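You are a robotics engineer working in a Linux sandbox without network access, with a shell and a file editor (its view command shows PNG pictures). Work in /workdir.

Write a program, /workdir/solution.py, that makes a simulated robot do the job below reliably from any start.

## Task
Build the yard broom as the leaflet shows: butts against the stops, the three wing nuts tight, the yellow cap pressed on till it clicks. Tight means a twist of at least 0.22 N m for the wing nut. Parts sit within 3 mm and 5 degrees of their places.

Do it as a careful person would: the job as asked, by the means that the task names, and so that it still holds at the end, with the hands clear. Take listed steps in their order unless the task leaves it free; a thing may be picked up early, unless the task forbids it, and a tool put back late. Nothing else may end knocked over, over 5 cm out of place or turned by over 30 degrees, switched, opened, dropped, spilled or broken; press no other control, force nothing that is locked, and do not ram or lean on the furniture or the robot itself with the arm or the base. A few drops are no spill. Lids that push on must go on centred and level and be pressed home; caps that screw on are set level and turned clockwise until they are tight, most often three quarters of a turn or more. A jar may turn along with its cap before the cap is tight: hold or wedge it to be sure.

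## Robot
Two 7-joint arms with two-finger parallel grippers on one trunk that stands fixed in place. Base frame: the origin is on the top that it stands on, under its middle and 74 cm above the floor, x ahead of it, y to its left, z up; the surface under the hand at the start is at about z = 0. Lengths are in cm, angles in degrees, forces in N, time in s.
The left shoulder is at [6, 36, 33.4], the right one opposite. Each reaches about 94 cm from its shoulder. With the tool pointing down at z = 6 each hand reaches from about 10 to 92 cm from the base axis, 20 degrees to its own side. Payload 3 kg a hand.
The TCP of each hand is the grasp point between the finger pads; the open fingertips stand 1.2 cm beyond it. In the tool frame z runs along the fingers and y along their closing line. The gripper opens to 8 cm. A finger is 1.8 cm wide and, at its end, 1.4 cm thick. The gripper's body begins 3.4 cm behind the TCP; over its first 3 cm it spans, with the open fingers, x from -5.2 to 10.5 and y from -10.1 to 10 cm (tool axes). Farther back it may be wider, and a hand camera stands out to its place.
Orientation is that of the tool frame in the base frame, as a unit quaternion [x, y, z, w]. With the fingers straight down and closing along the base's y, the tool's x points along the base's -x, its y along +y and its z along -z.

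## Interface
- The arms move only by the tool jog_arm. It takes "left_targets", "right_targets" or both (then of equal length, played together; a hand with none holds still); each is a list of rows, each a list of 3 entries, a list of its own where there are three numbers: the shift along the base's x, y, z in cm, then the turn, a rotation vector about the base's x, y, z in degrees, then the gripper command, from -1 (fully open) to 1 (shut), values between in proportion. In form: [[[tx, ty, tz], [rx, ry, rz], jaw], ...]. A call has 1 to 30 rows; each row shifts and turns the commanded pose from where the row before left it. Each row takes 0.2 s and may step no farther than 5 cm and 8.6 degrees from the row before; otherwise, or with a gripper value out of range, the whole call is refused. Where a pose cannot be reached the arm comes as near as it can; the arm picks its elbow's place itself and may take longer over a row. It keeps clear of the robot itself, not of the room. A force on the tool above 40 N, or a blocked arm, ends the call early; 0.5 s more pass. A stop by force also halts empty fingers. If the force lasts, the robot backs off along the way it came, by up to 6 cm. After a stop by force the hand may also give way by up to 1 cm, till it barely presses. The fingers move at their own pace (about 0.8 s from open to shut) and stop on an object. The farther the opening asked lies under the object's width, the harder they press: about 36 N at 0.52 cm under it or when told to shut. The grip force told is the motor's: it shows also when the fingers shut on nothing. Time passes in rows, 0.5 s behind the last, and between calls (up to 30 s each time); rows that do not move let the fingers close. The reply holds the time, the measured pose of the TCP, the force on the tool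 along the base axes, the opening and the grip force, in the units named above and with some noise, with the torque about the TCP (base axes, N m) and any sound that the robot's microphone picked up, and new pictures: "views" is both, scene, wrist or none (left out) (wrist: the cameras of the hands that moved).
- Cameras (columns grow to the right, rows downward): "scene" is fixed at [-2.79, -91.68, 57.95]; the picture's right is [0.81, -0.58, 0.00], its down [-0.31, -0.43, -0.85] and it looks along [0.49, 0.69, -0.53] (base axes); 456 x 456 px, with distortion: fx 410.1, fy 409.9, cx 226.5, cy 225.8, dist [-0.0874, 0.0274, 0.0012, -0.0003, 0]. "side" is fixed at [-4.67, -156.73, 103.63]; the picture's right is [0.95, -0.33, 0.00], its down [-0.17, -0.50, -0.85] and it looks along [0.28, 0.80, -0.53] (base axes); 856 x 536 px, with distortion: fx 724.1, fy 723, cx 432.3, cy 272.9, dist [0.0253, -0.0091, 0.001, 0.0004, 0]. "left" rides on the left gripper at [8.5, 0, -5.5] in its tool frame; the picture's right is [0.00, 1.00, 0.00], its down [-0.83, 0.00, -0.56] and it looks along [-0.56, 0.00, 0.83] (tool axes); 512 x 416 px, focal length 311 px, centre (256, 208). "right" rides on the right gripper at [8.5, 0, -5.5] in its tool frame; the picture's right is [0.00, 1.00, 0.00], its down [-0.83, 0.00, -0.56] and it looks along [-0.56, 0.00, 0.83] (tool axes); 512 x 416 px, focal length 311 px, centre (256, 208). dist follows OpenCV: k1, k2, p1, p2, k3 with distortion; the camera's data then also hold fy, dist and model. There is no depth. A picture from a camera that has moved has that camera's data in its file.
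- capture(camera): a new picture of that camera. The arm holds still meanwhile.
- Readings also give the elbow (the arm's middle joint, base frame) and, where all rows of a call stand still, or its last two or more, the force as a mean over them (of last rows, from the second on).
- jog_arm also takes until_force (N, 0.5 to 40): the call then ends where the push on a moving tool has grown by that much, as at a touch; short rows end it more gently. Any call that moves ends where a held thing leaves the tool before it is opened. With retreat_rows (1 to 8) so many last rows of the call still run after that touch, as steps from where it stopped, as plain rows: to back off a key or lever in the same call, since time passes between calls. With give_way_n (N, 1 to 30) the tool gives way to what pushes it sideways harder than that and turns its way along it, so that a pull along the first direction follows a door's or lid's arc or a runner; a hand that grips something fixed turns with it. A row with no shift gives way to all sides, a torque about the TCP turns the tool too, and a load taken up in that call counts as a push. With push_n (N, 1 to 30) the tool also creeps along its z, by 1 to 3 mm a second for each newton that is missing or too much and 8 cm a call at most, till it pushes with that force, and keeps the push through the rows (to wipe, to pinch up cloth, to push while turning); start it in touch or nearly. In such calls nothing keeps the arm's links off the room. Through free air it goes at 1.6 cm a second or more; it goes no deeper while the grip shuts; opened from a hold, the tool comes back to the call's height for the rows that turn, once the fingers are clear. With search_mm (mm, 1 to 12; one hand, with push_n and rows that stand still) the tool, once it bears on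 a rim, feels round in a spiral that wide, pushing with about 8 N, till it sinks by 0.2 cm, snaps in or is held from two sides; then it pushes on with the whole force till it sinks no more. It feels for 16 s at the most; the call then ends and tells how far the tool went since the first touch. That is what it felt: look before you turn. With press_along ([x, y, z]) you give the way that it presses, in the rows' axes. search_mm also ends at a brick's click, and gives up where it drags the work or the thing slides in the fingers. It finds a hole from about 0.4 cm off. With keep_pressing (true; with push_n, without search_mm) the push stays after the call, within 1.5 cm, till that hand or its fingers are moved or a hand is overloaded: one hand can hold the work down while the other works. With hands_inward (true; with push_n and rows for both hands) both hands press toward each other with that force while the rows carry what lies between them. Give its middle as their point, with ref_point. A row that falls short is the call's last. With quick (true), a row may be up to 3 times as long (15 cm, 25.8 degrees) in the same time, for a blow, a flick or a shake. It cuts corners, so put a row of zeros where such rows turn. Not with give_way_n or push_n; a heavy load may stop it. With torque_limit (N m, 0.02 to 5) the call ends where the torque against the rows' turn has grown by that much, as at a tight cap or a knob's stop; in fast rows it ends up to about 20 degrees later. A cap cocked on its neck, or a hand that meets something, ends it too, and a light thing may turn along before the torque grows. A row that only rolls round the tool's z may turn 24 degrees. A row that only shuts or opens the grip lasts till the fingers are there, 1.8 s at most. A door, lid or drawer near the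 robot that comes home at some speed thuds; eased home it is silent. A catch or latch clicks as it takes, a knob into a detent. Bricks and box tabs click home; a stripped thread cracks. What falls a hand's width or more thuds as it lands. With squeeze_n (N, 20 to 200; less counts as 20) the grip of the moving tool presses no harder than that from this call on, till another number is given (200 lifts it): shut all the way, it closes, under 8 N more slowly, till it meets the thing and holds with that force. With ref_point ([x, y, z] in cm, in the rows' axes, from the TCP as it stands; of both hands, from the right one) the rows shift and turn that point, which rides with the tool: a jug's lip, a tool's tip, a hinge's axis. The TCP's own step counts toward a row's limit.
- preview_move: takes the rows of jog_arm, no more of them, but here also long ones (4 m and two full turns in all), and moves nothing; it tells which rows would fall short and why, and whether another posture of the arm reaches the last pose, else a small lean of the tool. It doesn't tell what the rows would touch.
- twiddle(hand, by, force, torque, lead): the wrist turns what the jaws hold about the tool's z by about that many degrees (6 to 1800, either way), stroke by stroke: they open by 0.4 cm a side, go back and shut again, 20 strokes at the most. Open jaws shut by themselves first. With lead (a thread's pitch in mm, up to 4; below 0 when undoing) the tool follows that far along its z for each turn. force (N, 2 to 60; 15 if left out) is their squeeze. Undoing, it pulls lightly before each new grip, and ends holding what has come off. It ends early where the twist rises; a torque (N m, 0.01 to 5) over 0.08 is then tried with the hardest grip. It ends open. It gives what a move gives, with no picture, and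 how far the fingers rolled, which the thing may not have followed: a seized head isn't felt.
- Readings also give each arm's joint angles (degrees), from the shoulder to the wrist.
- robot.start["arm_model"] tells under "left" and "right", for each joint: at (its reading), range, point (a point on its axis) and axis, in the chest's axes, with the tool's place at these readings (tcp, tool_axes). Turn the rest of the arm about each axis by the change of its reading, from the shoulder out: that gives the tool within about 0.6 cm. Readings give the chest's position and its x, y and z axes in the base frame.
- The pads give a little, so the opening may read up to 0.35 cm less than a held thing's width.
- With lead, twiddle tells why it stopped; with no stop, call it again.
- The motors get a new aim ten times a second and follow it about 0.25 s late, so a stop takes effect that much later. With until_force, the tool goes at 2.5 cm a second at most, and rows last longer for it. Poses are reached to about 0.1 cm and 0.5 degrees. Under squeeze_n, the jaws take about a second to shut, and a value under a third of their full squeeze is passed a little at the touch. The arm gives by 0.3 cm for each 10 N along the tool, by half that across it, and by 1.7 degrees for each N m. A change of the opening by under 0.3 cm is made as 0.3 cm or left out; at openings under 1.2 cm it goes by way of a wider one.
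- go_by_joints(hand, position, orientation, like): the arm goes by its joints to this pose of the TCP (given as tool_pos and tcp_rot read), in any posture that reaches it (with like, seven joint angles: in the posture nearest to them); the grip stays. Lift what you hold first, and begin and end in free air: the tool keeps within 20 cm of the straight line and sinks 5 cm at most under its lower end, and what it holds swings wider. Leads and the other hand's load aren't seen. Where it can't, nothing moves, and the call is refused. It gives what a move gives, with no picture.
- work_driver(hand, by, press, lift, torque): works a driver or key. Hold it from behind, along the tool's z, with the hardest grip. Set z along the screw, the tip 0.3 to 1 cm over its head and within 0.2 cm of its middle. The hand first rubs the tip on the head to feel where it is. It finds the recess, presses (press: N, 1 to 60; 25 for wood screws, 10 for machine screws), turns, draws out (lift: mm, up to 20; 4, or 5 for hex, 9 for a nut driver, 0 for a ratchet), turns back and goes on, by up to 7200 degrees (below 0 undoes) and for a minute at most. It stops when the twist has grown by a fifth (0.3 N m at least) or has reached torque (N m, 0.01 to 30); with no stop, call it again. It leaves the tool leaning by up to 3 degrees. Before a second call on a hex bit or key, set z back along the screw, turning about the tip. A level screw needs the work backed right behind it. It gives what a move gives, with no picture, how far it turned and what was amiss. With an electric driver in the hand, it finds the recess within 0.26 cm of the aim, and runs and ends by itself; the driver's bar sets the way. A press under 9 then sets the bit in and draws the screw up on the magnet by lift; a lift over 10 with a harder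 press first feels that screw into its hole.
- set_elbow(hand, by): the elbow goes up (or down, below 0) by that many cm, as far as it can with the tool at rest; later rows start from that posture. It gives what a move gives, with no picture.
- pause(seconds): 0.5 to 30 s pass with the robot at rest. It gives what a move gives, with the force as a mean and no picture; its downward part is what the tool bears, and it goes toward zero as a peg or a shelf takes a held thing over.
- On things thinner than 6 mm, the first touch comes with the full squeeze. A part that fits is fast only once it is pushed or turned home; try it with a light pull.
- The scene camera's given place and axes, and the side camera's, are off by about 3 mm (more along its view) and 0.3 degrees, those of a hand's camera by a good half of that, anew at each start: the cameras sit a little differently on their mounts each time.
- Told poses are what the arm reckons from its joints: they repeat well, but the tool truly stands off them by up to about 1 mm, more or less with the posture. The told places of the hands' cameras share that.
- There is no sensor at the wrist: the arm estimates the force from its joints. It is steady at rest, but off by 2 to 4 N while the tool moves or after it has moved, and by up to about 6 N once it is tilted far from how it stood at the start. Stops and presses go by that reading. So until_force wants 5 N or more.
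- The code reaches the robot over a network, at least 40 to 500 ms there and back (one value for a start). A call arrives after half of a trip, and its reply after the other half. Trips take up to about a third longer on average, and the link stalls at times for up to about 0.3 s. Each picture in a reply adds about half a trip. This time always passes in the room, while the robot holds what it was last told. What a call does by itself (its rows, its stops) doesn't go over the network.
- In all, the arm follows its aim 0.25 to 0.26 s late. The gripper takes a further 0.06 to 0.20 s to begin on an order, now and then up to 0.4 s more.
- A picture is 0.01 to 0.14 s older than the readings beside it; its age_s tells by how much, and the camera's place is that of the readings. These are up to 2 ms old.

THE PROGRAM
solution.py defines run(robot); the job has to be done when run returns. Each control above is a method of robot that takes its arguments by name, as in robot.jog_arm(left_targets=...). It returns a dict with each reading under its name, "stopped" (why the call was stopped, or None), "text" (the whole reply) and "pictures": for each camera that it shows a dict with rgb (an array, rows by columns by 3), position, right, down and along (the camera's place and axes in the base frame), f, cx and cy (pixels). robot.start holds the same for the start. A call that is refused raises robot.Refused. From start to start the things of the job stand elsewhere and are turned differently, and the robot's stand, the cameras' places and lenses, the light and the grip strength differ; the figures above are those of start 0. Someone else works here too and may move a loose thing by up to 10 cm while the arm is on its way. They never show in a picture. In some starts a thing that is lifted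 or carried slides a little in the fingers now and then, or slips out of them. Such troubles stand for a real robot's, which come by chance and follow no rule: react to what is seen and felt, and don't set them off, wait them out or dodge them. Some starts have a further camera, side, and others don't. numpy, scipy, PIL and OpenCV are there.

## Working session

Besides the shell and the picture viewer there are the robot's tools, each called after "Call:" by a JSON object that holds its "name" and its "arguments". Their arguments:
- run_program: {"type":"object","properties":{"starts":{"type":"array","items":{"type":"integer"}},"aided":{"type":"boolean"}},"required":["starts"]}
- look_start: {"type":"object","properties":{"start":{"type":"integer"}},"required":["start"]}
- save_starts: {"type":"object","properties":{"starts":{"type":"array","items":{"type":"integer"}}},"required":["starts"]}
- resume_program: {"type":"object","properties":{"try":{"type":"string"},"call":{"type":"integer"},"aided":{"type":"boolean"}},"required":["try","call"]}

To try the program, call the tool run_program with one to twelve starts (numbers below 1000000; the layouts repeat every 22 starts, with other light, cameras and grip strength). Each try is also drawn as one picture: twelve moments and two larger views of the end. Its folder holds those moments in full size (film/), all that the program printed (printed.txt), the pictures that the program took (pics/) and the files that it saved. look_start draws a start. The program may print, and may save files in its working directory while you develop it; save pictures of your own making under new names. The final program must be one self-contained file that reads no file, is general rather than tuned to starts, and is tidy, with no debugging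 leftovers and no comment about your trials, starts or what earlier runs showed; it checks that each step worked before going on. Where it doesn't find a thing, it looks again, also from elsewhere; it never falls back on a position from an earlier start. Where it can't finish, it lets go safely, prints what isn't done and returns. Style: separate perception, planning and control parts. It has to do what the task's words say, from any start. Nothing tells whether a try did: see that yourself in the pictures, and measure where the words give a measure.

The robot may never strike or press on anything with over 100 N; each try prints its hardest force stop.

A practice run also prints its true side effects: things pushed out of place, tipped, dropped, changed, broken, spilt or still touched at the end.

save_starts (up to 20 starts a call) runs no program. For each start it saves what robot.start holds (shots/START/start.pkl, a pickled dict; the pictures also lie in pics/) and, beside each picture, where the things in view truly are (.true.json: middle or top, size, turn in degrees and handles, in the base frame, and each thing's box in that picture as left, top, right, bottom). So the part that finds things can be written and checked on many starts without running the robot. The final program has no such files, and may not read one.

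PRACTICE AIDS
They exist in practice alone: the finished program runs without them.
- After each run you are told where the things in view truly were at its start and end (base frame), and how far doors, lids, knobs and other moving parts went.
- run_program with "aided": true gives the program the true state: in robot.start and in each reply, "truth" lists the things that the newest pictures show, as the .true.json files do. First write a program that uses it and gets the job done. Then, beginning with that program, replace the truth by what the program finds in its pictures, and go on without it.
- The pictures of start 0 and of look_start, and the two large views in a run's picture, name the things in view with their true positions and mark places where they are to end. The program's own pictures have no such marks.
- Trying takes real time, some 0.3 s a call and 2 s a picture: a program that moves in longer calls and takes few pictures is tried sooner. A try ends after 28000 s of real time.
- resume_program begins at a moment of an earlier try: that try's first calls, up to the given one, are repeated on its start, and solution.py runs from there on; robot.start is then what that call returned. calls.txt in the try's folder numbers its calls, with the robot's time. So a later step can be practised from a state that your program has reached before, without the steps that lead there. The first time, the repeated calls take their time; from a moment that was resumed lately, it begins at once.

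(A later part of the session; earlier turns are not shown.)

```bash
cd /workdir && sed -n 470,922p src/p40*.py
```

```text
    def furnish(self, tray, leaflet, wall, tips):
        """Note the fixtures. The table beyond the bundles' tips is left to the other work."""
        self.parts = []
        self.fixtures[4:] = [Thing(TRAY, tray), Thing(LEAFLET, leaflet @ Pose(R=turn(-LEAFLET_LEAN * EY))),
                             Thing(WALL, Pose.flat(0, wall, 0, 90)), Thing(OTHER_WORK, Pose((tips - 3.5) * EY))]
        for arm, other in zip(self.arms, self.arms[::-1]):
            arm.wall = wall
            arm.parking = self.parking_stance(arm)
            self.barriers[other] = arm.barrier(arm.parking)

    def all(self, kind):
        return [thing for thing in self.parts + self.fixtures if thing.kind is kind]

    def loose(self, kind):
        return [thing for thing in self.all(kind) if not thing.seat]

    def fitted(self, kind):
        return [thing for thing in self.all(kind) if thing.seat]

    def one(self, kind):
        return self.all(kind)[0]

    def head(self):
        """The part by which the broom's place is seen."""
        return (self.fitted(COVER) or self.all(SHELL))[0]

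    def free_seats(self, kind):
        return [seat for seat in kind.seats
                if all(np.linalg.norm((seat.p - thing.seat.p)[:2]) > 1.0 for thing in self.fitted(kind))]

    def team(self):
        """The arm that works at the handle's end, and the one that works at the head meanwhile."""
        first = int(np.argmax(self.team_comforts(self.site.R[None], self.site.p[None])))
        return self.arms[first], self.arms[1 - first]

    def steadying(self, kind):
        """The arm and the grasp that keep the broom still, by the end of its handle or by the cover's knob."""
        arm, fixed = self.team()[kind is COVER], Obstacles(self.fixtures)
        grasps = (cover_grasps(self.site) if kind is COVER else
                  [Grasp(tool_pose((x, 0, FINGERTIP - 0.65), yaw), 2 * SPIGOT_RADIUS, 3.6) for x in (29, 26, 23) for yaw in (180, 0)])
        for grasp in grasps:
            if self.allows(arm, self.site @ kind.seats[0] @ grasp.tool, grasp.opening, fixed):
                return arm, grasp._replace(peek=0.0)
        raise Trouble(f"the broom cannot be held by its {kind.name}")

    def pushing(self):
        """The stance in which the shut fingers stand against the cap's loop, once the cap is home."""
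        arm, end = self.team()[0], self.one(HANDLE).pose @ Pose((HANDLE_LENGTH - CAP_DEPTH + CAP_LENGTH + 0.9) * EX)
        return arm.stance(tool_pose((*end.p[:2], FINGERTIP + 0.6), end.yaw))

    def seat_at(self, kind, pose):
        """The free seat, if any, into which a thing at this pose has fallen when its turn had come."""
        earlier = STEPS[:[step[0] for step in STEPS].index(kind)]
        if kind in (SHELL, GRIP, CAP) or any(self.loose(step[0]) for step in earlier):
            return None
        small = kind is WASHER or kind is NUT
        points = np.zeros(3) if small else corners(kind.solids[0]._replace(pad=0.0))
        for seat in self.free_seats(kind):
            off = np.abs((self.site @ seat).inv()(pose(points)) - points - (kind is BUNDLE) * 1.8 * EX)
            if np.all(off < ((2.2, 0.6, 0.6) if kind is BUNDLE else (0.45, 0.45, 0.9))) and is_level(pose):
                return seat

    def turners(self, seat):
        """The arms that can give a nut in this seat half a turn at a stroke, the one with most ease first."""
        fixed, spot = Obstacles(self.fixtures), self.site(seat.p + NUT_GRIP * EZ)
        arms = [arm for arm in self.arms if all(self.allows(arm, tool_pose(spot, arm.mid_yaw(spot) + yaw), WING_CLEARANCE, fixed)
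                                                for yaw in range(-90, 91, 30))]
        return sorted(arms, key=lambda arm: -min(arm.comfort(spot), 5.0))

    def team_comforts(self, axes, origins):
        """Per arm at the handle's end and per pose of the shell: how well within reach the work of both arms lies."""
        ends = [np.min([arm.comfort(axes @ (x * EX) + origins) for x in (27, 34, 41)], axis=0) + 1.5 for arm in self.arms]
        heads = [np.min([arm.comfort(axes @ stud + origins) for stud in STUDS], axis=0) + 1.0 for arm in self.arms]
        return np.minimum(ends, heads[::-1])

    def obstacles(self, *but, also=()):
        return Obstacles([thing for thing in [*self.parts, *self.fixtures, *also] if thing not in but])

    def rooms(self, kind):
        """The rooms that the broom comes to fill before a thing of this kind is fitted.

        Till the shell is in place, bundles may lie where the fan will be.
        """
        last = 0 if kind is BUNDLE and self.loose(SHELL) else [step[0] for step in STEPS].index(kind)
        return [Thing(room, self.site) for room in {room.name: room for _, _, room in STEPS[:last + 1]}.values()]

    def set_site(self, pose):
        """The shell is to lie here, or lies here with all that is fitted to it."""
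        self.site = pose
        for thing in self.parts:
            if thing.seat:
                thing.pose = pose @ thing.seat

    def floor(self, spot):
        """The height of what a small thing at this spot would lie on."""
        plates = ((self.one(TRAY), rectangle(*TRAY_HALF), TRAY_TOP), (self.one(COVER), OUTLINE, COVER_THICK))
        tops = [thing.pose.p[2] + top for thing, outline, top in plates if within(outline, thing.pose.inv()(spot))]
        if self.fitted(BUNDLE) and Obstacles(self.fitted(BUNDLE)).clearances(np.array([spot]))[0] < 0.5:
            tops.append(2.5)
        return max(tops, default=0.0)

    def floors(self, spot):
        """The heights on which a small thing near this spot may lie. A nut may have fallen on its stud."""
        on_stud = self.fitted(WASHER) and np.linalg.norm((self.site(STUDS) - spot)[:, :2], axis=1).min() < 1.5
        return {self.floor(spot + 1.5 * level(yaw)) for yaw in range(0, 360, 45)} | ({THREAD_START} if on_stud else set())

    def vacant(self, points):
        """Which of these points lie on no known thing but the tray."""
        leaflet = self.one(LEAFLET)
        local = leaflet.pose.inv()(points * (1, 1, 0))
        known = Obstacles([t for t in self.parts + self.fixtures if not t.lost and t.kind not in (TRAY, LEAFLET)])
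        return (known.clearances(points) > 0.7) & ((local[:, 0] < -0.5) | (np.abs(local[:, 1]) > LEAFLET_HALF + 2))

    def is_new(self, kind, pose):
        """Whether a thing at this pose is none of those of its kind whose places are known."""
        places = [(other.middle, other.pose.p) for other in self.all(kind) if not other.lost]
        if kind is BUNDLE:
            return all(np.linalg.norm(np.cross(np.subtract(ends, pose.p), pose.R[:, 0]), axis=1).max() > 1.2
                       or np.linalg.norm(ends[1] - pose.p) > 6.0 for ends in places)
        return all(np.linalg.norm((middle - pose(middle_of(kind)))[:2]) > 1.3 for middle, _ in places)

    def in_the_way(self, body, margin):
        return Obstacles([thing for thing in self.parts if not thing.seat]).near(body, margin)

    def site_costs(self, axes, origins):
        """Per pose of the shell: how strained the arms are there, and how much must go by way of the table."""
        def comfort(point):
            return np.array([arm.comfort(axes @ point + origins) for arm in self.arms])

        knob, fan = KNOB_X * EX, [slot(number)(15 * EX) for number in (0, 7)]
        errands = [(self.one(BAR).middle, knob, 3.0), (self.one(COVER).pose(knob), knob, 1.5),
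                   (self.one(HANDLE).pose(11 * EX), 12 * EX, 0.5)]
        errands += [(bundle.pose(15 * EX), np.mean(fan, axis=0), 0.7) for bundle in self.all(BUNDLE)]
        errands += [(washer.middle, stud, 0.7) for washer in self.all(WASHER) for stud in STUDS]
        costs = sum(cost * np.all(np.minimum(comfort(place), [[arm.comfort(source)] for arm in self.arms]) < 0.5, axis=0)
                    for source, place, cost in errands)
        alone = np.min([comfort(place).max(0) for place in (*fan, *STUDS, 12 * EX)], axis=0)
        together = self.team_comforts(axes, origins).max(0)
        return costs - 2 * np.minimum(alone, 3) - np.minimum(together, 3) + 50 * (np.minimum(alone, together) < 0)

    def roomy_sites(self):
        """The axes and origins of the shell's poses at which the broom and the hands keep clear of the fixtures."""
        fixed, axes, origins = Obstacles(self.fixtures), [], []
        spots = GRID[(GRID[:, 0] > 20) & (GRID[:, 0] < 64) & (GRID[:, 1] % 2 == 0)]
        rooms = [(fixed.clearances(GRID, z), balls([solid._replace(high=(*solid.high[:2], solid.low[2]))
                                                    for room in kinds for solid in room.solids], 3.0))
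                 for z, kinds in ((1.0, (TAIL_ROOM, LANE_ROOM, FAN_ROOM, HEAD_ROOM)), (7.0, (HAND_ROOM,)))]
        for yaw in range(2, 360, 4):
            free = spots
            for clearances, body in rooms:
                for points in np.array_split(moved(Pose.flat(0, 0, 0, yaw), body), 8):
                    free = free[np.all(clearances[grid_cells(free[:, None] + points[:, :2])] > 0.9, axis=1)]
            axes += [turn(yaw * EZ)] * len(free)
            origins += [(*spot, 0.0) for spot in free]
        return np.reshape(axes, (-1, 3, 3)), np.reshape(origins, (-1, 3))

    def likely_sites(self, count):
        """Poses for the shell, well apart, that leave room for the broom; each with its cost, best first."""
        axes, origins = self.roomy_sites()
        costs = self.site_costs(axes, origins)
        loose = Obstacles([thing for thing in self.parts if thing.kind is not SHELL])
        head, rest = balls(HEAD_ROOM.solids, 2.5), balls(FAN_ROOM.solids + LANE_ROOM.solids + TAIL_ROOM.solids, 2.5)
        found = []
        for number in np.argsort(costs)[:min(1500, np.sum(costs < 40))]:
            pose = Pose(origins[number], axes[number])
            cost = sum(2.0 if thing.kind is BUNDLE else 1.0 for thing in loose.near(moved(pose, head), 1.0))
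            found.append((costs[number] + cost + 0.3 * len(loose.near(moved(pose, rest), 0.5)), pose))
        sites = []
        for cost, pose in sorted(found, key=lambda site: site[0]):
            if all(np.linalg.norm(pose(STUDS) - other(STUDS), axis=1).max() > 4.0 for _, other in sites):
                sites.append((cost, pose))
        return sites[:count]

    def rehearse(self, site):
        """Play the whole job through in thought; tell how much has to go by way of the table."""
        shop, cost = copy.copy(self), 0.0
        shop.parts, shop.site = [copy.copy(thing) for thing in self.parts], site
        if not all([shop.steadying(HANDLE), shop.steadying(COVER), *(shop.team()[1] in shop.turners(s) for s in NUT.seats[::6])]):
            raise Trouble("the nuts are out of reach")
        for _ in range(MOST_MOVES):
            way = shop.next_move()
            if way is None:
                return cost
            way.thing.seat = way.seat
            way.thing.pose = way.target if way.seat else way.thing.kind.rest(way.target)
            cost += 0 if way.seat else 8.0 if way.grasp.opening == 0 else 3.0 if way.thing.kind in (WASHER, BAR) else 0.6
            log('   ', way.thing.kind.name, way.arm.side, 'IN' if way.seat else way.thing.middle[:2])
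        raise Trouble("the plan leads nowhere")

    def choose_site(self):
        """The best of the first few likely sites at which the whole job can be done."""
        workable = []
        for cost, site in self.likely_sites(12):
            try:
                workable.append((cost + self.rehearse(site), site))
                log('site', fp(site), round(cost, 1), round(workable[-1][0], 1))
            except Trouble as trouble:
                log('site', fp(site), round(cost, 1), trouble)
                continue
            if len(workable) == 3:
                break
        if not workable:
            raise Trouble("there is no room to build the broom")
        self.site = min(workable, key=lambda choice: choice[0])[1]

    def parking_stance(self, arm):
        """High up and drawn in, turned away from the other arm, as far as the wall lets hand and elbow."""
        walls, pinch = Obstacles(self.all(WALL)), np.clip(27 - arm.wall + arm.shoulder[1], 0, 10)
        for yaw in np.sign(arm.shoulder[1]) * np.arange(50, -31, -10):
            stance = np.r_[arm.shoulder[:2] + (32 + pinch) * level(yaw)[:2], 42 - 0.6 * pinch, yaw, 0, 0]
            if not walls.near(moved(stance_pose(stance), gripper_balls(8.0)), 6.0):
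                break
        return stance

    def allows(self, arm, tool, opening, obstacles, peek=0.0):
        """Whether the arm can come down to this tool pose from above."""
        if tool.R[2, 2] > -0.3 or np.linalg.norm((tool.p - arm.shoulder)[:2]) > 90:
            return False
        stance, hand = arm.stance(tool), gripper_balls(round(opening, 1))
        body, above = moved(tool, hand), [backed(stance, HOVER), backed(stance, HOVER, peek)]
        way = np.array([stance, raised(stance, LIFT), *above])
        return (lowest(body) > -0.05 and arm.ease(way) > 0 and not obstacles.near(body, 0.1)
                and not any(other is arm and np.all(np.abs(stance - failed) < (2, 2, 10, 12, 5, 5)) for other, failed in self.refused)
                and not obstacles.arm_gaps(arm, way).any() and arm.passes(way, self.barriers[arm], self.caution)
                and not any(obstacles.near(moved(stance_pose(up), hand), 0.9) for up in above))

    def picks(self, thing, pose, exact=False, without=(), also=(), under=np.inf):
        """The arms and grasps, under a cost, by which a thing at this pose can be taken, were some things gone or others there."""
        obstacles = self.obstacles(thing, *without, also=also)
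        askew = thing.kind not in (GRIP, CAP) and not is_level(pose) or thing.kind in (GRIP, CAP) and abs(pose.R[2, 0]) > 0.09
        if exact and askew or obstacles.pin(moved(pose, balls(thing.kind.solids))):
            return []
        grasps = [grasp._replace(peek=grasp.peek * exact) for grasp in thing.kind.grasps(pose)
                  if grasp.cost < under and (grasp.exact or not exact)]
        return [(arm, grasp) for grasp in grasps for arm in self.arms
                if self.allows(arm, pose @ grasp.tool, grasp.opening, obstacles, grasp.peek)
                and not obstacles.near(moved(pose @ grasp.tool, gripper_balls(round(grasp.width, 1))), 0.0)]

    def effort(self, way):
        """What a transfer costs: a poor grasp, much turning, a strained arm."""
        start, goal = (way.arm.stance(end @ way.grasp.tool) for end in (way.thing.pose, way.target))
        return way.grasp.cost + abs(goal[3] - start[3]) / 60 - min(way.arm.ease([start, goal]), 6.0)

    def fittings(self, thing, picks, seats):
        """The transfers by which these picks go on into these seats."""
        fixed = Obstacles(self.fixtures)
        arms = self.turners(seats[0]) if thing.kind is NUT else self.team()[:1] if thing.kind in (GRIP, CAP) else self.arms
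        return (Transfer(thing, arm, grasp, self.site @ seat, seat) for arm, grasp in picks if arm in arms
                for seat in seats if self.allows(arm, self.site @ seat @ grasp.tool, grasp.opening, fixed))

    def fitters(self, thing, seats):
        """The arms that can put a thing in one of these seats."""
        grasps = [grasp for grasp in thing.kind.grasps(self.site @ seats[0]) if grasp.exact]
        return [arm for arm in self.arms if any(self.fittings(thing, [(arm, grasp) for grasp in grasps], seats))]

    def deliveries(self, thing, seats):
        """The ways to bring a thing to one of these seats, best first."""
        return sorted(self.fittings(thing, self.picks(thing, thing.pose, exact=True), seats), key=self.effort)

    def parkings(self, thing, picks, takers):
        """Ways to set a thing down clear of all else and of the broom, best within reach of one of the takers."""
        others = self.obstacles(thing)
        room = np.min([others.clearances(GRID) - 1.6, Obstacles(self.rooms(thing.kind)).clearances(GRID) - 2.0,
                       GRID[:, 0] - 12.0, 78.0 - GRID[:, 0]], axis=0)
        spots = GRID[(room > 0) & np.all(GRID % 2 == 0, axis=1)]
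        spots = np.column_stack([spots, np.zeros(len(spots))])
        reach = np.max([arm.comfort(spots) for arm in takers], axis=0)
        base = np.linalg.norm(spots - thing.middle, axis=1) / 10 - np.minimum(reach, 0) * 2 - np.minimum(reach, 8) / 3
        body, choices = balls(thing.kind.solids, 2.5), []
        for number, (arm, grasp) in enumerate(picks[:12]):
            for spin in range(-180, 180, 15):
                tool = tool_pose((0, 0, 0), arm.stance(thing.pose @ grasp.tool)[3] + spin, grasp.put)
                target = tool @ grasp.tool.inv()
                height = 0.08 - min(lowest(moved(target, body)), -lowest_corner(grasp.put))
                target = target.shifted(height * EZ - target(middle_of(thing.kind)) * (1, 1, 0))
                tool, footprint = target @ grasp.tool, moved(target, body)
                need = footprint[:, 3] + 6.0 * (footprint[:, 2] > 6)
                spare = np.min(room[grid_cells(spots[:, None, :2] + footprint[:, :2])] - need, axis=1)
                free = spots[spare > 0]
                if not len(free):
                    continue
                stances = arm.stance(tool) + np.column_stack([free, np.zeros_like(free)])
                ease = np.minimum(arm.eases(stances), arm.eases(raised(stances, LIFT)))
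                costs = ((base - np.minimum(spare, 2.5))[spare > 0] + grasp.cost + number / 4 + abs(spin) / 60
                         - np.minimum(ease, 4) / 2 + 1000 * (ease <= 0))
                for rank in range(8):
                    best = np.argmin(costs)
                    if costs[best] < 500:
                        choices.append((costs[best] + rank, arm, grasp, target.shifted(free[best])))
                    costs[np.linalg.norm(free - free[best], axis=1) < 5.0] += 1000
        for _, arm, grasp, target in sorted(choices, key=lambda choice: choice[0]):
            if self.allows(arm, target @ grasp.tool, grasp.opening, others):
                yield Transfer(thing, arm, grasp, target)

    def side_step(self, thing, seats=None):
        """A move of a thing to where it can be fitted from, or at least nearer to that; None if there is none.

        Without seats it must go in any case, and any place will do from which it can be taken again.
        """
        wanted, rooms = seats or self.free_seats(thing.kind), self.rooms(thing.kind)
        takers = self.fitters(thing, wanted) or self.arms
        picks = sorted(self.picks(thing, thing.pose), key=lambda pick: self.effort(Transfer(thing, *pick, thing.pose)))

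        def merit(pose):
            if any(self.fittings(thing, self.picks(thing, pose, exact=True, also=rooms), wanted)):
                return 3
            arms = [arm for arm, _ in self.picks(thing, pose, also=rooms, under=LAST_RESORT)]
            return bool(arms) + any(arm in takers for arm in arms)

        best = (merit(thing.pose) if seats else 0, None)
        for count, way in enumerate(itertools.islice(self.parkings(thing, picks, takers) if picks else (), 150)):
            best = max(best, (merit(thing.kind.rest(way.target)), way), key=lambda choice: choice[0])
            if best[0] == 3 or best[1] and (count > 60 or way.grasp.cost >= LAST_RESORT and best[0] == 2):
                break
        return best[1]

    def drag(self, thing):
        """A pull of a thing, under the shut fingers, to where it can be taken or has more room; None if there is none."""
        others, body, middle = self.obstacles(thing), thing.body, thing.middle
        gaps = others.gaps(body, 2.0)
        top = np.max((body[:, 2] + body[:, 3])[np.linalg.norm((body[:, :3] - middle)[:, :2], axis=1) < 1.6])
        tools = [tool_pose((*middle[:2], top), yaw, pitch) @ Pose((-0.9 * np.sign(pitch), aside, -FINGERTIP))
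                 for aside in (0, 0.8, -0.8) for pitch in (0, -20, 20) for yaw in thing.pose.yaw + np.arange(90, 450, 30)]
        touches = [(arm, tool) for tool in tools for arm in self.arms if self.allows(arm, tool, 0.0, others)]
        merits = []
        for yaw, length in itertools.product(thing.pose.yaw + np.arange(0, 360, 30), (2.0, 4.0, 7.0)) if touches else ():
            shift = length * level(yaw)
            steps = [body + (*share * shift, 0) for share in np.linspace(0.2, 1, 5)]
            if np.all(others.gaps(np.vstack(steps), 2.0) > np.minimum(gaps, 0.2) - 0.15):
                costs = [grasp.cost for _, grasp in self.picks(thing, thing.pose.shifted(shift))]
                merits.append((np.sum(others.gaps(steps[-1], 2.0) - gaps) + 10 - min(costs, default=60) / 6 - length / 5, shift))
        for merit, shift in sorted(merits, key=lambda choice: -choice[0]):
            for arm, tool in touches[:24] if merit > 0 else ():
                if all(self.allows(arm, tool.shifted(share * shift), 0.0, others) for share in (0.5, 1)):
                    return Transfer(thing, arm, Grasp(thing.pose.inv() @ tool, 0.0, 0.0, touch=True), thing.pose.shifted(shift))

    def make_way(self, things, seats=None):
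        """A side step of one of these things or, failing that, of a thing that keeps the hands from one; at last a drag."""
        blockers = (other for thing in things for other in self.parts if other is not thing and not other.seat
                    and len(self.picks(thing, thing.pose, without=[other])) > len(self.picks(thing, thing.pose)))
        neighbours = (other for thing in things for other in self.in_the_way(thing.body, 2.0) if other is not thing)
        for way in itertools.chain((self.side_step(thing, seats) for thing in things), map(self.side_step, blockers),
                                   map(self.drag, itertools.chain(things, neighbours) if self.dragging else ())):
            if way:
                return way
        raise Trouble(f"the {things[0].kind.name} cannot be moved")

    def next_bundle(self):
        """A move toward filling the groove that has least in its way, best with a bundle that is in the way."""
        body = balls(BUNDLE.solids)
        blocked = {seat: self.in_the_way(moved(self.site @ seat, body), 2.0) for seat in self.free_seats(BUNDLE)}
        seat = min(blocked, key=lambda s: len(blocked[s]) - 0.9 * any(thing.kind is BUNDLE for thing in blocked[s]))
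        bundles = sorted([thing for thing in blocked[seat] if thing.kind is BUNDLE] or self.loose(BUNDLE),
                         key=lambda bundle: -sum(bundle in things for things in blocked.values()))
        if any(thing is not bundles[0] for thing in blocked[seat]):
            return self.make_way([t for t in blocked[seat] if t.kind is not BUNDLE] or bundles[::-1])
        ways = (way for bundle in bundles for way in self.deliveries(bundle, [seat]))
        return next(ways, None) or self.make_way(bundles, [seat])

    def hemmed_in(self):
        """The parts that can be taken now, but not once the broom has grown beside them."""
        for thing in self.parts:
            rooms = self.rooms(thing.kind) if thing.kind in (WASHER, NUT, GRIP, CAP) else self.rooms(SHELL)
            if (thing.kind is not SHELL and Obstacles(rooms).near(thing.body, 10.0) and self.picks(thing, thing.pose)
                    and not self.picks(thing, thing.pose, also=rooms)):
                yield thing

    def next_part(self, kind, room):
        """A move toward filling the seat of this kind that the fewest loose parts can get to."""
        blockers = [t for t in self.in_the_way(moved(self.site, balls(room.solids)), 1.0) if t.kind is not kind]
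        if blockers:
            return self.make_way(blockers)
        if kind is SHELL:
            for way in filter(None, map(self.side_step, self.hemmed_in())):
                return way
        groups = [list(seats) for _, seats in itertools.groupby(self.free_seats(kind), lambda seat: tuple(seat.p))]
        seats, ways = min(((seats, [way for thing in self.loose(kind) for way in self.deliveries(thing, seats)])
                           for seats in groups), key=lambda choice: len({way.thing for way in choice[1]}))
        if not ways:
            return self.make_way(self.loose(kind), seats)
        return min(ways, key=self.effort)

    def next_move(self):
        """The transfer that the job calls for next; None when all is fitted. The means grow bolder till there is one."""
        for self.caution, self.dragging in ((CAUTION, False), (DARING, False), (DARING, True)):
            try:
                return self.plan_move()
            except Trouble:
                if self.dragging:
                    self.refused.clear()
                    raise

    def plan_move(self):
        """A standing grip is laid down early, lest it be knocked over; else the leaflet sets the order."""
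        grip = self.one(GRIP)
        if is_upright(grip.pose, 0) and self.picks(grip, grip.pose, under=LAST_RESORT):
            way = self.side_step(grip)
            if way and way.grasp.cost < LAST_RESORT:
                return way
        for kind, _, room in STEPS:
            if self.loose(kind):
                return self.next_bundle() if kind is BUNDLE else self.next_part(kind, room)
        return None

    def routes(self, arm, start, goal, opening, load, obstacles, barrier):
        """Ways from one stance to another, clear of the obstacles and the other arm: up, across, by a hub if need be, down.

        A way may come as near to a thing as its ends do.
        """
        bodies = ([] if load is None else [load]) + [gripper_balls(round(opening, 1))]
        first_gap, last_gap = (gap_between(arm.bulk(end), barrier) - 0.3 for end in (start, goal))
        leeway = min(CAUTION, first_gap, max(last_gap, DARING - 1.0))
        margins = [np.minimum(obstacles.gaps(moved(stance_pose(start), body), 0.9),
                              np.maximum(obstacles.gaps(moved(stance_pose(goal), body), 0.9), 0.1)) - 0.1 for body in bodies]
        arm_margins = obstacles.arm_gaps(arm, start) * 1.1

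        def clear(stances):
            stances = np.vstack([stances[:1]] + [between(a, b, 2.5, 6.0) for a, b in zip(stances, stances[1:])])
            if (arm.ease(stances[1:]) < min(0.0, arm.ease(start) - 1.0) or not arm.passes(stances, barrier, leeway)
                    or np.any(obstacles.arm_gaps(arm, stances[1:]) < arm_margins)):
                return False
            axes = stance_axes(stances)
            for body, margin in zip(bodies, margins):
                points = (body[:, :3] @ axes.transpose(0, 2, 1) + stances[:, None, :3]).reshape(-1, 3)
                swept = np.column_stack([points, np.tile(body[:, 3], len(stances))])
                if (lowest(swept) < 0.5 or np.any(obstacles.gaps(swept, 0.9) < margin)
                        or body is load and gap_between(swept, barrier[:len(arm.HAND_BULK)]) < 2.0):
                    return False
            return True

        first, last = (end * (1, 1, 1, 1, 0, 0) for end in (start, goal))
        crossings = [[start, goal], [start, first, last, goal]]
        for x, y in itertools.product(range(30, 62, 6), range(-48, 84, 8)):
            turns = [np.array([x, y, 0, yaw, 0, 0]) for yaw in (start[3], (start[3] + goal[3]) / 2, goal[3])]
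            crossings += [[start, turns[1], goal], [start, *turns[::2], goal], [start, first, *turns[::2], last, goal]]
        choices = [(rise + 3 * len(way) + np.linalg.norm(np.diff(np.array(way)[:, :2], axis=0), axis=1).sum(), rise, way)
                   for way in crossings for rise in (0, 3, 7, 12, 20, 30)]
        for _, rise, way in sorted(choices, key=lambda choice: choice[0])[:400]:
            way = np.array(way)
            way[:, 2] = np.maximum(way[:, 2], min(start[2], goal[2]) + rise)
            if clear(way):
                yield [*way, goal]

    def lookouts(self):
        """Spots from over which the whole of the work's part of the table can be seen."""
        first, last = self.one(OTHER_WORK).pose.p[1] + 12, self.all(WALL)[-1].pose.p[1] - 18
        return np.array(list(itertools.product((30, 54), np.linspace(first, last, 5))))

    def viewpoints(self, arm, eye, near):
        """Stances that put the hand camera at this place, looking down; those like a given stance first."""
        tools = [tool_pose(eye, near[3] + yaw, -20) @ Pose(-CAMERA_MOUNT.p) for yaw in range(0, 360, 20)]
        stances = [arm.stance(tool) for tool in tools if self.allows(arm, tool, 8.0, self.obstacles())]
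        return sorted(stances, key=lambda s: abs(s[3] - near[3]) / 30 - min(arm.ease(s), 4.0))
```

```bash
cd /workdir && cat src/p50*.py src/p60*.py
```

```text
# ======================================================================================
# Control
# ======================================================================================

class Hand:
    """One arm with its gripper and its camera. It keeps the last readings and knows its load."""

    def __init__(self, robot, arm):
        self.robot, self.arm, self.side = robot, arm, arm.side
        self.camera = Camera()
        self.bias = np.zeros(3)
        self.opening = 8.0
        self.load = self.held = self.seen = self.grasp = self.source = None
        self.clicked = False
        self.read(robot.start)

    def read(self, reply):
        mine = {key[len(self.side) + 1:]: value for key, value in reply.items() if key.startswith(self.side)}
        self.tool = Pose(mine["tool_pos"] + self.bias, Rotation.from_quat(mine["tcp_rot"]).as_matrix())
        self.width, self.force, self.moment = mine["width"], np.array(mine["wrist_force"]), np.array(mine["moment"])
        self.stopped, self.reply = reply["stopped"], reply
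        self.clicked |= "click" in str(reply.get("heard"))
        if self.load:
            self.load.pose = self.tool @ self.held

    @property
    def stance(self):
        return self.arm.stance(self.tool)

    def path(self, stances, step=4.5, angle=8.0):
        """The stances, a row apart, that lead from where the tool is through these."""
        path = [self.stance]
        for stance in stances:
            path.extend(between(path[-1], stance, step, angle))
        return path[1:]

    def rows(self, stances, step=4.9, angle=8.5):
        poses = [stance_pose(stance) for stance in [self.stance, *self.path(stances, step, angle)]]
        return [self.row(b.p - a.p, turn_vector(b.R @ a.R.T)) for a, b in zip(poses, poses[1:])]

    def row(self, shift=(0, 0, 0), spin=(0, 0, 0)):
        return [[float(x) for x in shift], [float(x) for x in spin], float(np.clip(1 - self.opening / 4, -1, 1))]

    def jog(self, rows, **options):
        self.read(self.robot.jog_arm(**{self.side + "_targets": rows}, **options))
        if self.load and "left the tool" in str(self.stopped):
            raise Trouble(f"the {self.load.kind.name} slipped out of the fingers")

    def reaches(self, stances):
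        """Ask the robot whether the arm gets through these stances."""
        reply = self.robot.preview_move(**{self.side + "_targets": self.rows(stances, 40.0, 40.0)[:30]})
        return not reply.get(self.side + " hand would fall short")

    def square(self):
        """The elbow drifts sideways as the arm moves about; bring it back while the tool stays."""
        joints, elbow = self.reply[self.side + "_joint angles"], self.reply[self.side + "_elbow"]
        if abs(joints[2]) > (3 if elbow[1] > self.arm.wall - 19 else 22) and self.tool.p[2] > 7.0:
            with contextlib.suppress(self.robot.Refused):
                self.read(self.robot.go_by_joints(
                    hand=self.side, position=self.reply[self.side + "_tool_pos"],
                    orientation=self.reply[self.side + "_tcp_rot"],
                    like=[float(angle) for angle in self.arm.squared(self.stance, joints)]))

    def move(self, *stances, step=4.5):
        """Go a short way through free air."""
        self.jog(self.rows(stances, step)[:30])
        if self.stopped or np.linalg.norm(stances[-1][:3] - self.tool.p) > 1.0:
            raise Trouble(f"the {self.side} arm was held up: {self.stopped or 'out of reach'}")

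    def follow(self, route, step):
        """Go a long way; beside a wall in short legs, so that the elbow cannot drift into it."""
        path, size = self.path(route, step), 3 if self.arm.cramped else 26
        for first in range(0, len(path), size):
            self.square()
            self.move(*path[first:first + size], step=4.9)
        self.square()

    def settle(self, stance, within=0.12, points=((0, 0, 0),)):
        """Bring these points of the tool right over their places at a stance.

        The joints stick in small steps, so the tool is lifted a little and comes down anew till it is there.
        """
        goal = stance_pose(stance)
        for attempt in range(16):
            if np.linalg.norm((goal(points) - self.tool(points)) * (1, 1, 0.3), axis=1).max() < within + 0.003 * attempt:
                return
            self.jog([self.row(goal.p - self.tool.p + 0.8 * EZ, turn_vector(goal.R @ self.tool.R.T)), self.row()]
                     + [self.row(-drop * EZ) for drop in (0.4, 0.25, 0.15)])

    def push(self, shift, force, step):
        """Shift the tool slowly, and at last more slowly, till it pushes with this force; tell whether it came to that."""
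        length = np.linalg.norm(shift)
        slow = min(length, 0.6)
        counts = (int(np.clip(np.ceil((length - slow) / step), 0, 24)), int(np.clip(np.ceil(slow / min(step, 0.15)), 1, 6)))
        self.jog([self.row(unit(shift) * part / count) for part, count in zip((length - slow, slow), counts)
                  for _ in range(count)], until_force=force)
        return bool(self.stopped)

    def feel(self, shift, force=6.0, step=0.3):
        """Shift the tool till something is met; tell whether it was. The force reading wavers, so a touch must repeat."""
        goal, met = self.tool.p + shift, np.inf
        for _ in range(4):
            left = (goal - self.tool.p) @ unit(shift)
            if not self.push(left * unit(shift), force, step if met == np.inf else 0.15):
                return False
            left = (goal - self.tool.p) @ unit(shift)
            if left < 0.15 or met - left < 0.15:
                break
            met = left
        return True

    def sink(self, height, force=6.0, step=0.3):
        return self.feel((height - self.tool.p[2]) * EZ, force, step)

    def roll(self, angle, step, still=0, **options):
        """Turn the upright tool about itself, then stand still for some rows; tell whether it was stopped."""
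        count = int(np.ceil(abs(angle) / step))
        self.jog([self.row(spin=angle / count * EZ)] * count + [self.row()] * still, **options)
        return bool(self.stopped)

    def open(self, opening):
        self.opening, self.load = opening, None
        self.jog([self.row()])

    def shut(self):
        self.opening = 0.0
        self.jog([self.row()])

    def hold(self, thing, held):
        self.load, self.held = thing, held
        thing.pose = self.tool @ held

    def placing(self, pose):
        """The stance that puts the load at this pose."""
        return self.arm.stance(pose @ self.held.inv())

    def grips(self, width):
        return -0.55 < self.width - width < 0.35

    def withdraw(self):
        """Straight up from among the things, then back along the tool."""
        up = raised(self.stance, LIFT)
        self.move(up, backed(up, HOVER - LIFT), step=2.5)

    def picture(self):
        self.jog([self.row()], views="wrist")
        return self.reply["pictures"][self.side]

    def look(self):
        """Take a picture, and from now on count the tool's place as that picture does."""
        view = View(self.picture(), self.camera, self.width)
        self.bias += view.tool.p - self.tool.p
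        self.read(self.reply)
        return view


class Handler:
    """Finds, takes, carries and sets down things with both hands, and checks each of these."""

    def __init__(self, robot):
        start = robot.start
        arms = [Arm(side, start["arm_model"][side], start["chest position"]) for side in ("left", "right")]
        self.robot, self.hands, self.shop = robot, [Hand(robot, arm) for arm in arms], Workshop(arms)
        self.together = False

    def hand(self, arm):
        return self.hands[self.shop.arms.index(arm)]

    def other(self, hand):
        return self.hands[1 - self.hands.index(hand)]

    def travel(self, hand, goal, then=()):
        """Bring a hand to a stance by a clear route, from which it can also go on through those of then."""
        load = moved(hand.held, balls(hand.load.kind.solids)) if hand.load else None
        other = self.other(hand)
        routes = self.shop.routes(hand.arm, hand.stance, goal, hand.opening, load, self.shop.obstacles(hand.load),
                                  other.arm.barrier(other.stance))
        for route in itertools.islice(routes, 8):
            if hand.reaches([*route, *then]):
                hand.follow(route, 3.5 if hand.load else 4.8)
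                return
        self.shop.refused.append((hand.arm, [goal, *then][-1]))
        raise NoWay(f"the {hand.side} hand has no clear way")

    def park(self, hand):
        if np.linalg.norm(hand.tool.p - hand.arm.parking[:3]) > 2.0:
            self.travel(hand, hand.arm.parking)

    def bring(self, hand, goal, then=()):
        """Travel, with the other hand out of the way unless the two work together."""
        if not self.together:
            self.park(self.other(hand))
        self.travel(hand, goal, then)

    def bring_to_any(self, hand, goals):
        for goal in goals:
            with contextlib.suppress(NoWay):
                return self.bring(hand, goal)
        raise NoWay(f"the {hand.side} hand has no clear way")

    def survey(self, tour):
        """Pictures of the table from high up, as near these places as the arms get, with the cameras calibrated."""
        pictures = {hand: [] for hand in self.hands}
        for side, x, y, pitch, roll in tour:
            hand = self.hands[side]
            hand.jog(hand.rows([np.array([x, y, 36, 0, pitch, roll], float)]))
            if pitch < -20:
                pictures[hand].append(hand.picture())
        for hand in self.hands:
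            calibrate(hand.camera, pictures[hand], hand.width)
        return [View(picture, hand.camera, hand.width) for hand in self.hands for picture in pictures[hand]]

    def look_down(self, point, height, hand=None):
        """A view from straight over a point, by this hand or else by the one that gets there more easily."""
        eye = np.r_[point[:2], height]
        for hand in [hand] if hand else sorted(self.hands, key=lambda h: abs(np.linalg.norm(eye - h.arm.shoulder) - 48)):
            hand.opening = 8.0
            with contextlib.suppress(NoWay):
                self.bring_to_any(hand, self.shop.viewpoints(hand.arm, eye, hand.stance)[:3])
                return hand.look()
        raise NoWay("no hand can look there")

    def look_closely(self, spot):
        """A view of a spot from as near as a hand can get; None where none can."""
        for height, shift in itertools.product((17, 22, 28), ((0, 0), (-5, 0), (5, 0), (-9, 0))):
            try:
                return self.look_down(spot[:2] + shift, height)
            except NoWay:
                continue

    def sightings(self, kind, views, examined):
        """The poses at which these views show things of a kind that are not yet accounted for.

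        Washers and nuts show only as specks from afar, so each new speck gets a close look.
        """
        if kind is not WASHER and kind is not NUT:
            yield from (pose for pose in kind.find(views) if self.shop.is_new(kind, pose))
            return
        for spot in find_specks(views, self.shop.vacant):
            if all(np.linalg.norm(spot - other) > 2.0 for other in examined):
                examined.append(spot)
                view = self.look_closely(spot)
                fits = [kind.find(spot, floor, [view]) for floor in self.shop.floors(spot) if view]
                log('speck', spot, [(fp(fit.pose), round(fit.share, 2), round(fit.ends, 2)) for fit in fits])
                yield from (pose for pose in good(fits, 0.5)[:1] if self.shop.is_new(kind, pose))

    def search(self, kind, near):
        """Look for a thing: over a place, round about that, and then all over the table."""
        about = [near[:2] + 12 * level(yaw)[:2] for yaw in (90, 270, 0, 180)]
        views, examined = [], []
        for point in [near, *about, *sorted(self.shop.lookouts(), key=lambda spot: np.linalg.norm(spot - near[:2]))]:
            try:
                views.append(self.look_down(point, 36))
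            except NoWay:
                continue
            for pose in self.sightings(kind, views[-3:], examined):
                log('found', kind.name, fp(pose))
                return pose
        raise Trouble(f"a {kind.name} is not to be found")

    def find_again(self, thing):
        thing.lost, thing.seat = True, None
        pose = self.search(thing.kind, thing.middle)
        if thing.kind is GRIP and pose.R[:, 0] @ thing.pose.R[:, 0] < 0 and not is_upright(pose, 0):
            pose = half_turned(pose, GRIP_LENGTH)
        thing.pose, thing.lost = pose, False

    def refit(self, thing, view):
        """Correct a thing's pose from a close view; tell whether it is still there."""
        if thing.kind is WASHER or thing.kind is NUT:
            fit = thing.kind.find(thing.middle, self.shop.floor(thing.middle), [view])
            if thing.kind is WASHER or fit.pose.R[:, 0] @ thing.pose.R[:, 0] < 0:
                fit = fit._replace(pose=Pose(fit.pose.p, thing.pose.R) if thing.kind is WASHER else half_turned(fit.pose))
        else:
            slack = IN_BROOM if thing.seat and thing.kind is not SHELL else ON_TABLE
            fit = fit_pose(thing.kind.shape, thing.pose, [view], slack, (14, 9, 6, 4, 3, 2, 1.5), Pose(thing.middle))
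        log('refit', thing.kind.name, fp(thing.pose), '->', fp(fit.pose), round(fit.share, 2), round(fit.ends, 2))
        if fit.share > 0.45:
            thing.pose = fit.pose
        return fit.share > 0.45

    def top_view(self, hand, thing):
        """A view of a thing from where the hand is or, if that is too slanting to measure by, from above."""
        if unit((hand.tool @ CAMERA_MOUNT).p - thing.middle)[2] < 0.6 and not is_upright(thing.pose, 0):
            with contextlib.suppress(NoWay):
                return self.look_down(thing.middle, 17, hand)
        return hand.look()

    def confirm(self, thing, view):
        if not self.refit(thing, view):
            thing.lost = True
            raise Trouble(f"the {thing.kind.name} is not where it was")

    def reach_for(self, hand, thing, grasp):
        """Look at a thing from close by, bring the fingers round it and shut them."""
        hand.opening = grasp.opening
        goal = hand.arm.stance(thing.pose @ grasp.tool)
        self.bring(hand, backed(goal, HOVER, grasp.peek), [backed(goal, HOVER), goal])
        before = thing.pose
        self.confirm(thing, self.top_view(hand, thing) if abs(goal[4]) > 15 else hand.look())
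        if thing.pose.R[:, 2] @ before.R[:, 2] < 0.8:
            raise Trouble(f"the {thing.kind.name} does not lie as it did")
        hand.opening, goal = grasp.opening, hand.arm.stance(thing.pose @ grasp.tool)
        along = stance_axes(goal)[:, 2]
        if abs(goal[4] - hand.stance[4]) > 5 or abs(goal[3] - hand.stance[3]) > 10:
            self.travel(hand, backed(goal, HOVER), [goal])
        hand.move(backed(goal, HOVER), backed(goal, LIFT))
        hand.settle(backed(goal, LIFT), 0.06 if thing.kind is WASHER or thing.kind is NUT else 0.12)
        if hand.feel(along * (goal[2] - hand.tool.p[2]) / along[2], 8.0, 0.5) and hand.tool.p[2] > goal[2] + 0.3:
            thing.lost = not thing.seat
            raise Trouble(f"the fingers met something over the {thing.kind.name}")
        hand.shut()
        log('width', hand.width, 'expected', grasp.width)
        if not hand.grips(grasp.width):
            thing.lost = not thing.seat
            raise Trouble(f"the fingers missed the {thing.kind.name}")

    def take(self, way):
        thing, hand, grasp = way.thing, self.hand(way.arm), way.grasp
        self.reach_for(hand, thing, grasp)
        off = (hand.tool.inv() @ thing.pose @ grasp.tool).p
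        hand.hold(thing, grasp.tool.inv().shifted(off * (1, 0, 1)))
        hand.grasp, hand.source, hand.seen = grasp, hand.tool, hand.held
        if thing.kind is BUNDLE and grasp.peek:
            hand.seen = self.see_load(hand)
        hand.withdraw()
        return hand

    def see_load(self, hand):
        """How the load sits in the fingers, by the hand's camera."""
        kind = hand.load.kind
        slack = (0.5, 0.05, 0.15, {HANDLE.name: 8, COVER.name: 2}.get(kind.name, 0.3), 1.0 if kind is BUNDLE else 3.0, 0.5)
        view = hand.look()
        fit = max((fit_pose(kind.shape, hand.load.pose.shifted(shift * hand.tool.R[:, 0]), [view], slack,
                            (9, 6, 4, 3, 2, 1.5), hand.tool) for shift in (0, 0.25, -0.25, 0.5, -0.5, 0.8, -0.8)),
                  key=lambda fit: fit.share - 0.25 * np.linalg.norm((hand.tool @ hand.seen).p - fit.pose.p))
        held = hand.tool.inv() @ fit.pose
        change = held @ hand.held.inv()
        log('in hand', kind.name, change.p, turn_vector(change.R), round(fit.share, 2), round(fit.ends, 2))
        if fit.share < 0.3 or not hand.grips(hand.grasp.width):
            raise Trouble(f"the {kind.name} is not in the fingers as it was taken")
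        return held

    def check_load(self, hand):
        """Allow for what the load has slid in the fingers; tell by how much it has turned.

        Small parts are measured better before they are taken, so there only a clear slip counts.
        """
        seen = self.see_load(hand)
        change = seen @ hand.seen.inv()
        turned = np.linalg.norm(turn_vector(change.R))
        if hand.load.kind not in (WASHER, NUT) or np.linalg.norm(seen.p - hand.seen.p) > 0.18 or turned > 4.0:
            hand.seen = seen
            hand.hold(hand.load, change @ hand.held)
        return turned

    def set_down(self, hand, tool):
        """Let the load go with the tool at this pose, and see where it came to rest."""
        thing, goal = hand.load, hand.arm.stance(tool)
        self.bring(hand, backed(raised(goal, LIFT), HOVER - LIFT), [goal])
        hand.move(raised(goal, LIFT), raised(goal, 1.5), step=2.5)
        hand.sink(goal[2])
        hand.open(hand.grasp.opening)
        if lowest(thing.body) < 0.6:
            thing.pose = thing.kind.rest(thing.pose)
        hand.move(backed(hand.stance, LIFT), backed(hand.stance, HOVER), step=2.5)
        if not self.refit(thing, self.top_view(hand, thing)):
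            self.find_again(thing)

    def transfer(self, way):
        self.set_down(self.take(way), way.target @ way.grasp.tool)

    def free_hands(self):
        """Put back what the hands hold, and draw them off."""
        self.together = False
        for hand in self.hands:
            hand.jog([hand.row()])
            if hand.load and not hand.grips(hand.grasp.width):
                hand.load.lost, hand.load = True, None
            if not hand.load and hand.opening < hand.width + 0.3:
                hand.open(min(hand.width + 1.2, 8.0))
            if hand.tool.p[2] < 12:
                hand.withdraw()
        for hand in self.hands:
            if hand.load:
                self.set_down(hand, hand.source)

    def find_broom(self):
        """Look for the broom's head round where it was."""
        head = self.shop.head()
        view = self.look_down(head.middle, 36)
        poses = [head.pose @ Pose.flat(0, 0, 0, yaw) for yaw in range(-21, 22, 3)]
        head.pose, = search_pose(head.kind.shape, poses, [view], level_shifts(10.5, 0.3), 2.5)
        self.sight_broom(view)

    def sight_broom(self, view):
        head = self.shop.head()
        self.confirm(head, view)
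        self.shop.set_site(rests_level(0)(head.pose))

    def recover(self):
        """Free the hands and find what was lost. Parts that are fast in the broom are found with it."""
        self.free_hands()
        fast = [t for t in self.shop.parts if t.lost and t.seat and t.kind not in (BUNDLE, WASHER)]
        if fast and self.shop.fitted(BUNDLE):
            self.find_broom()
            for thing in fast:
                thing.lost = False
        for thing in self.shop.parts:
            if thing.lost:
                self.find_again(thing)
```

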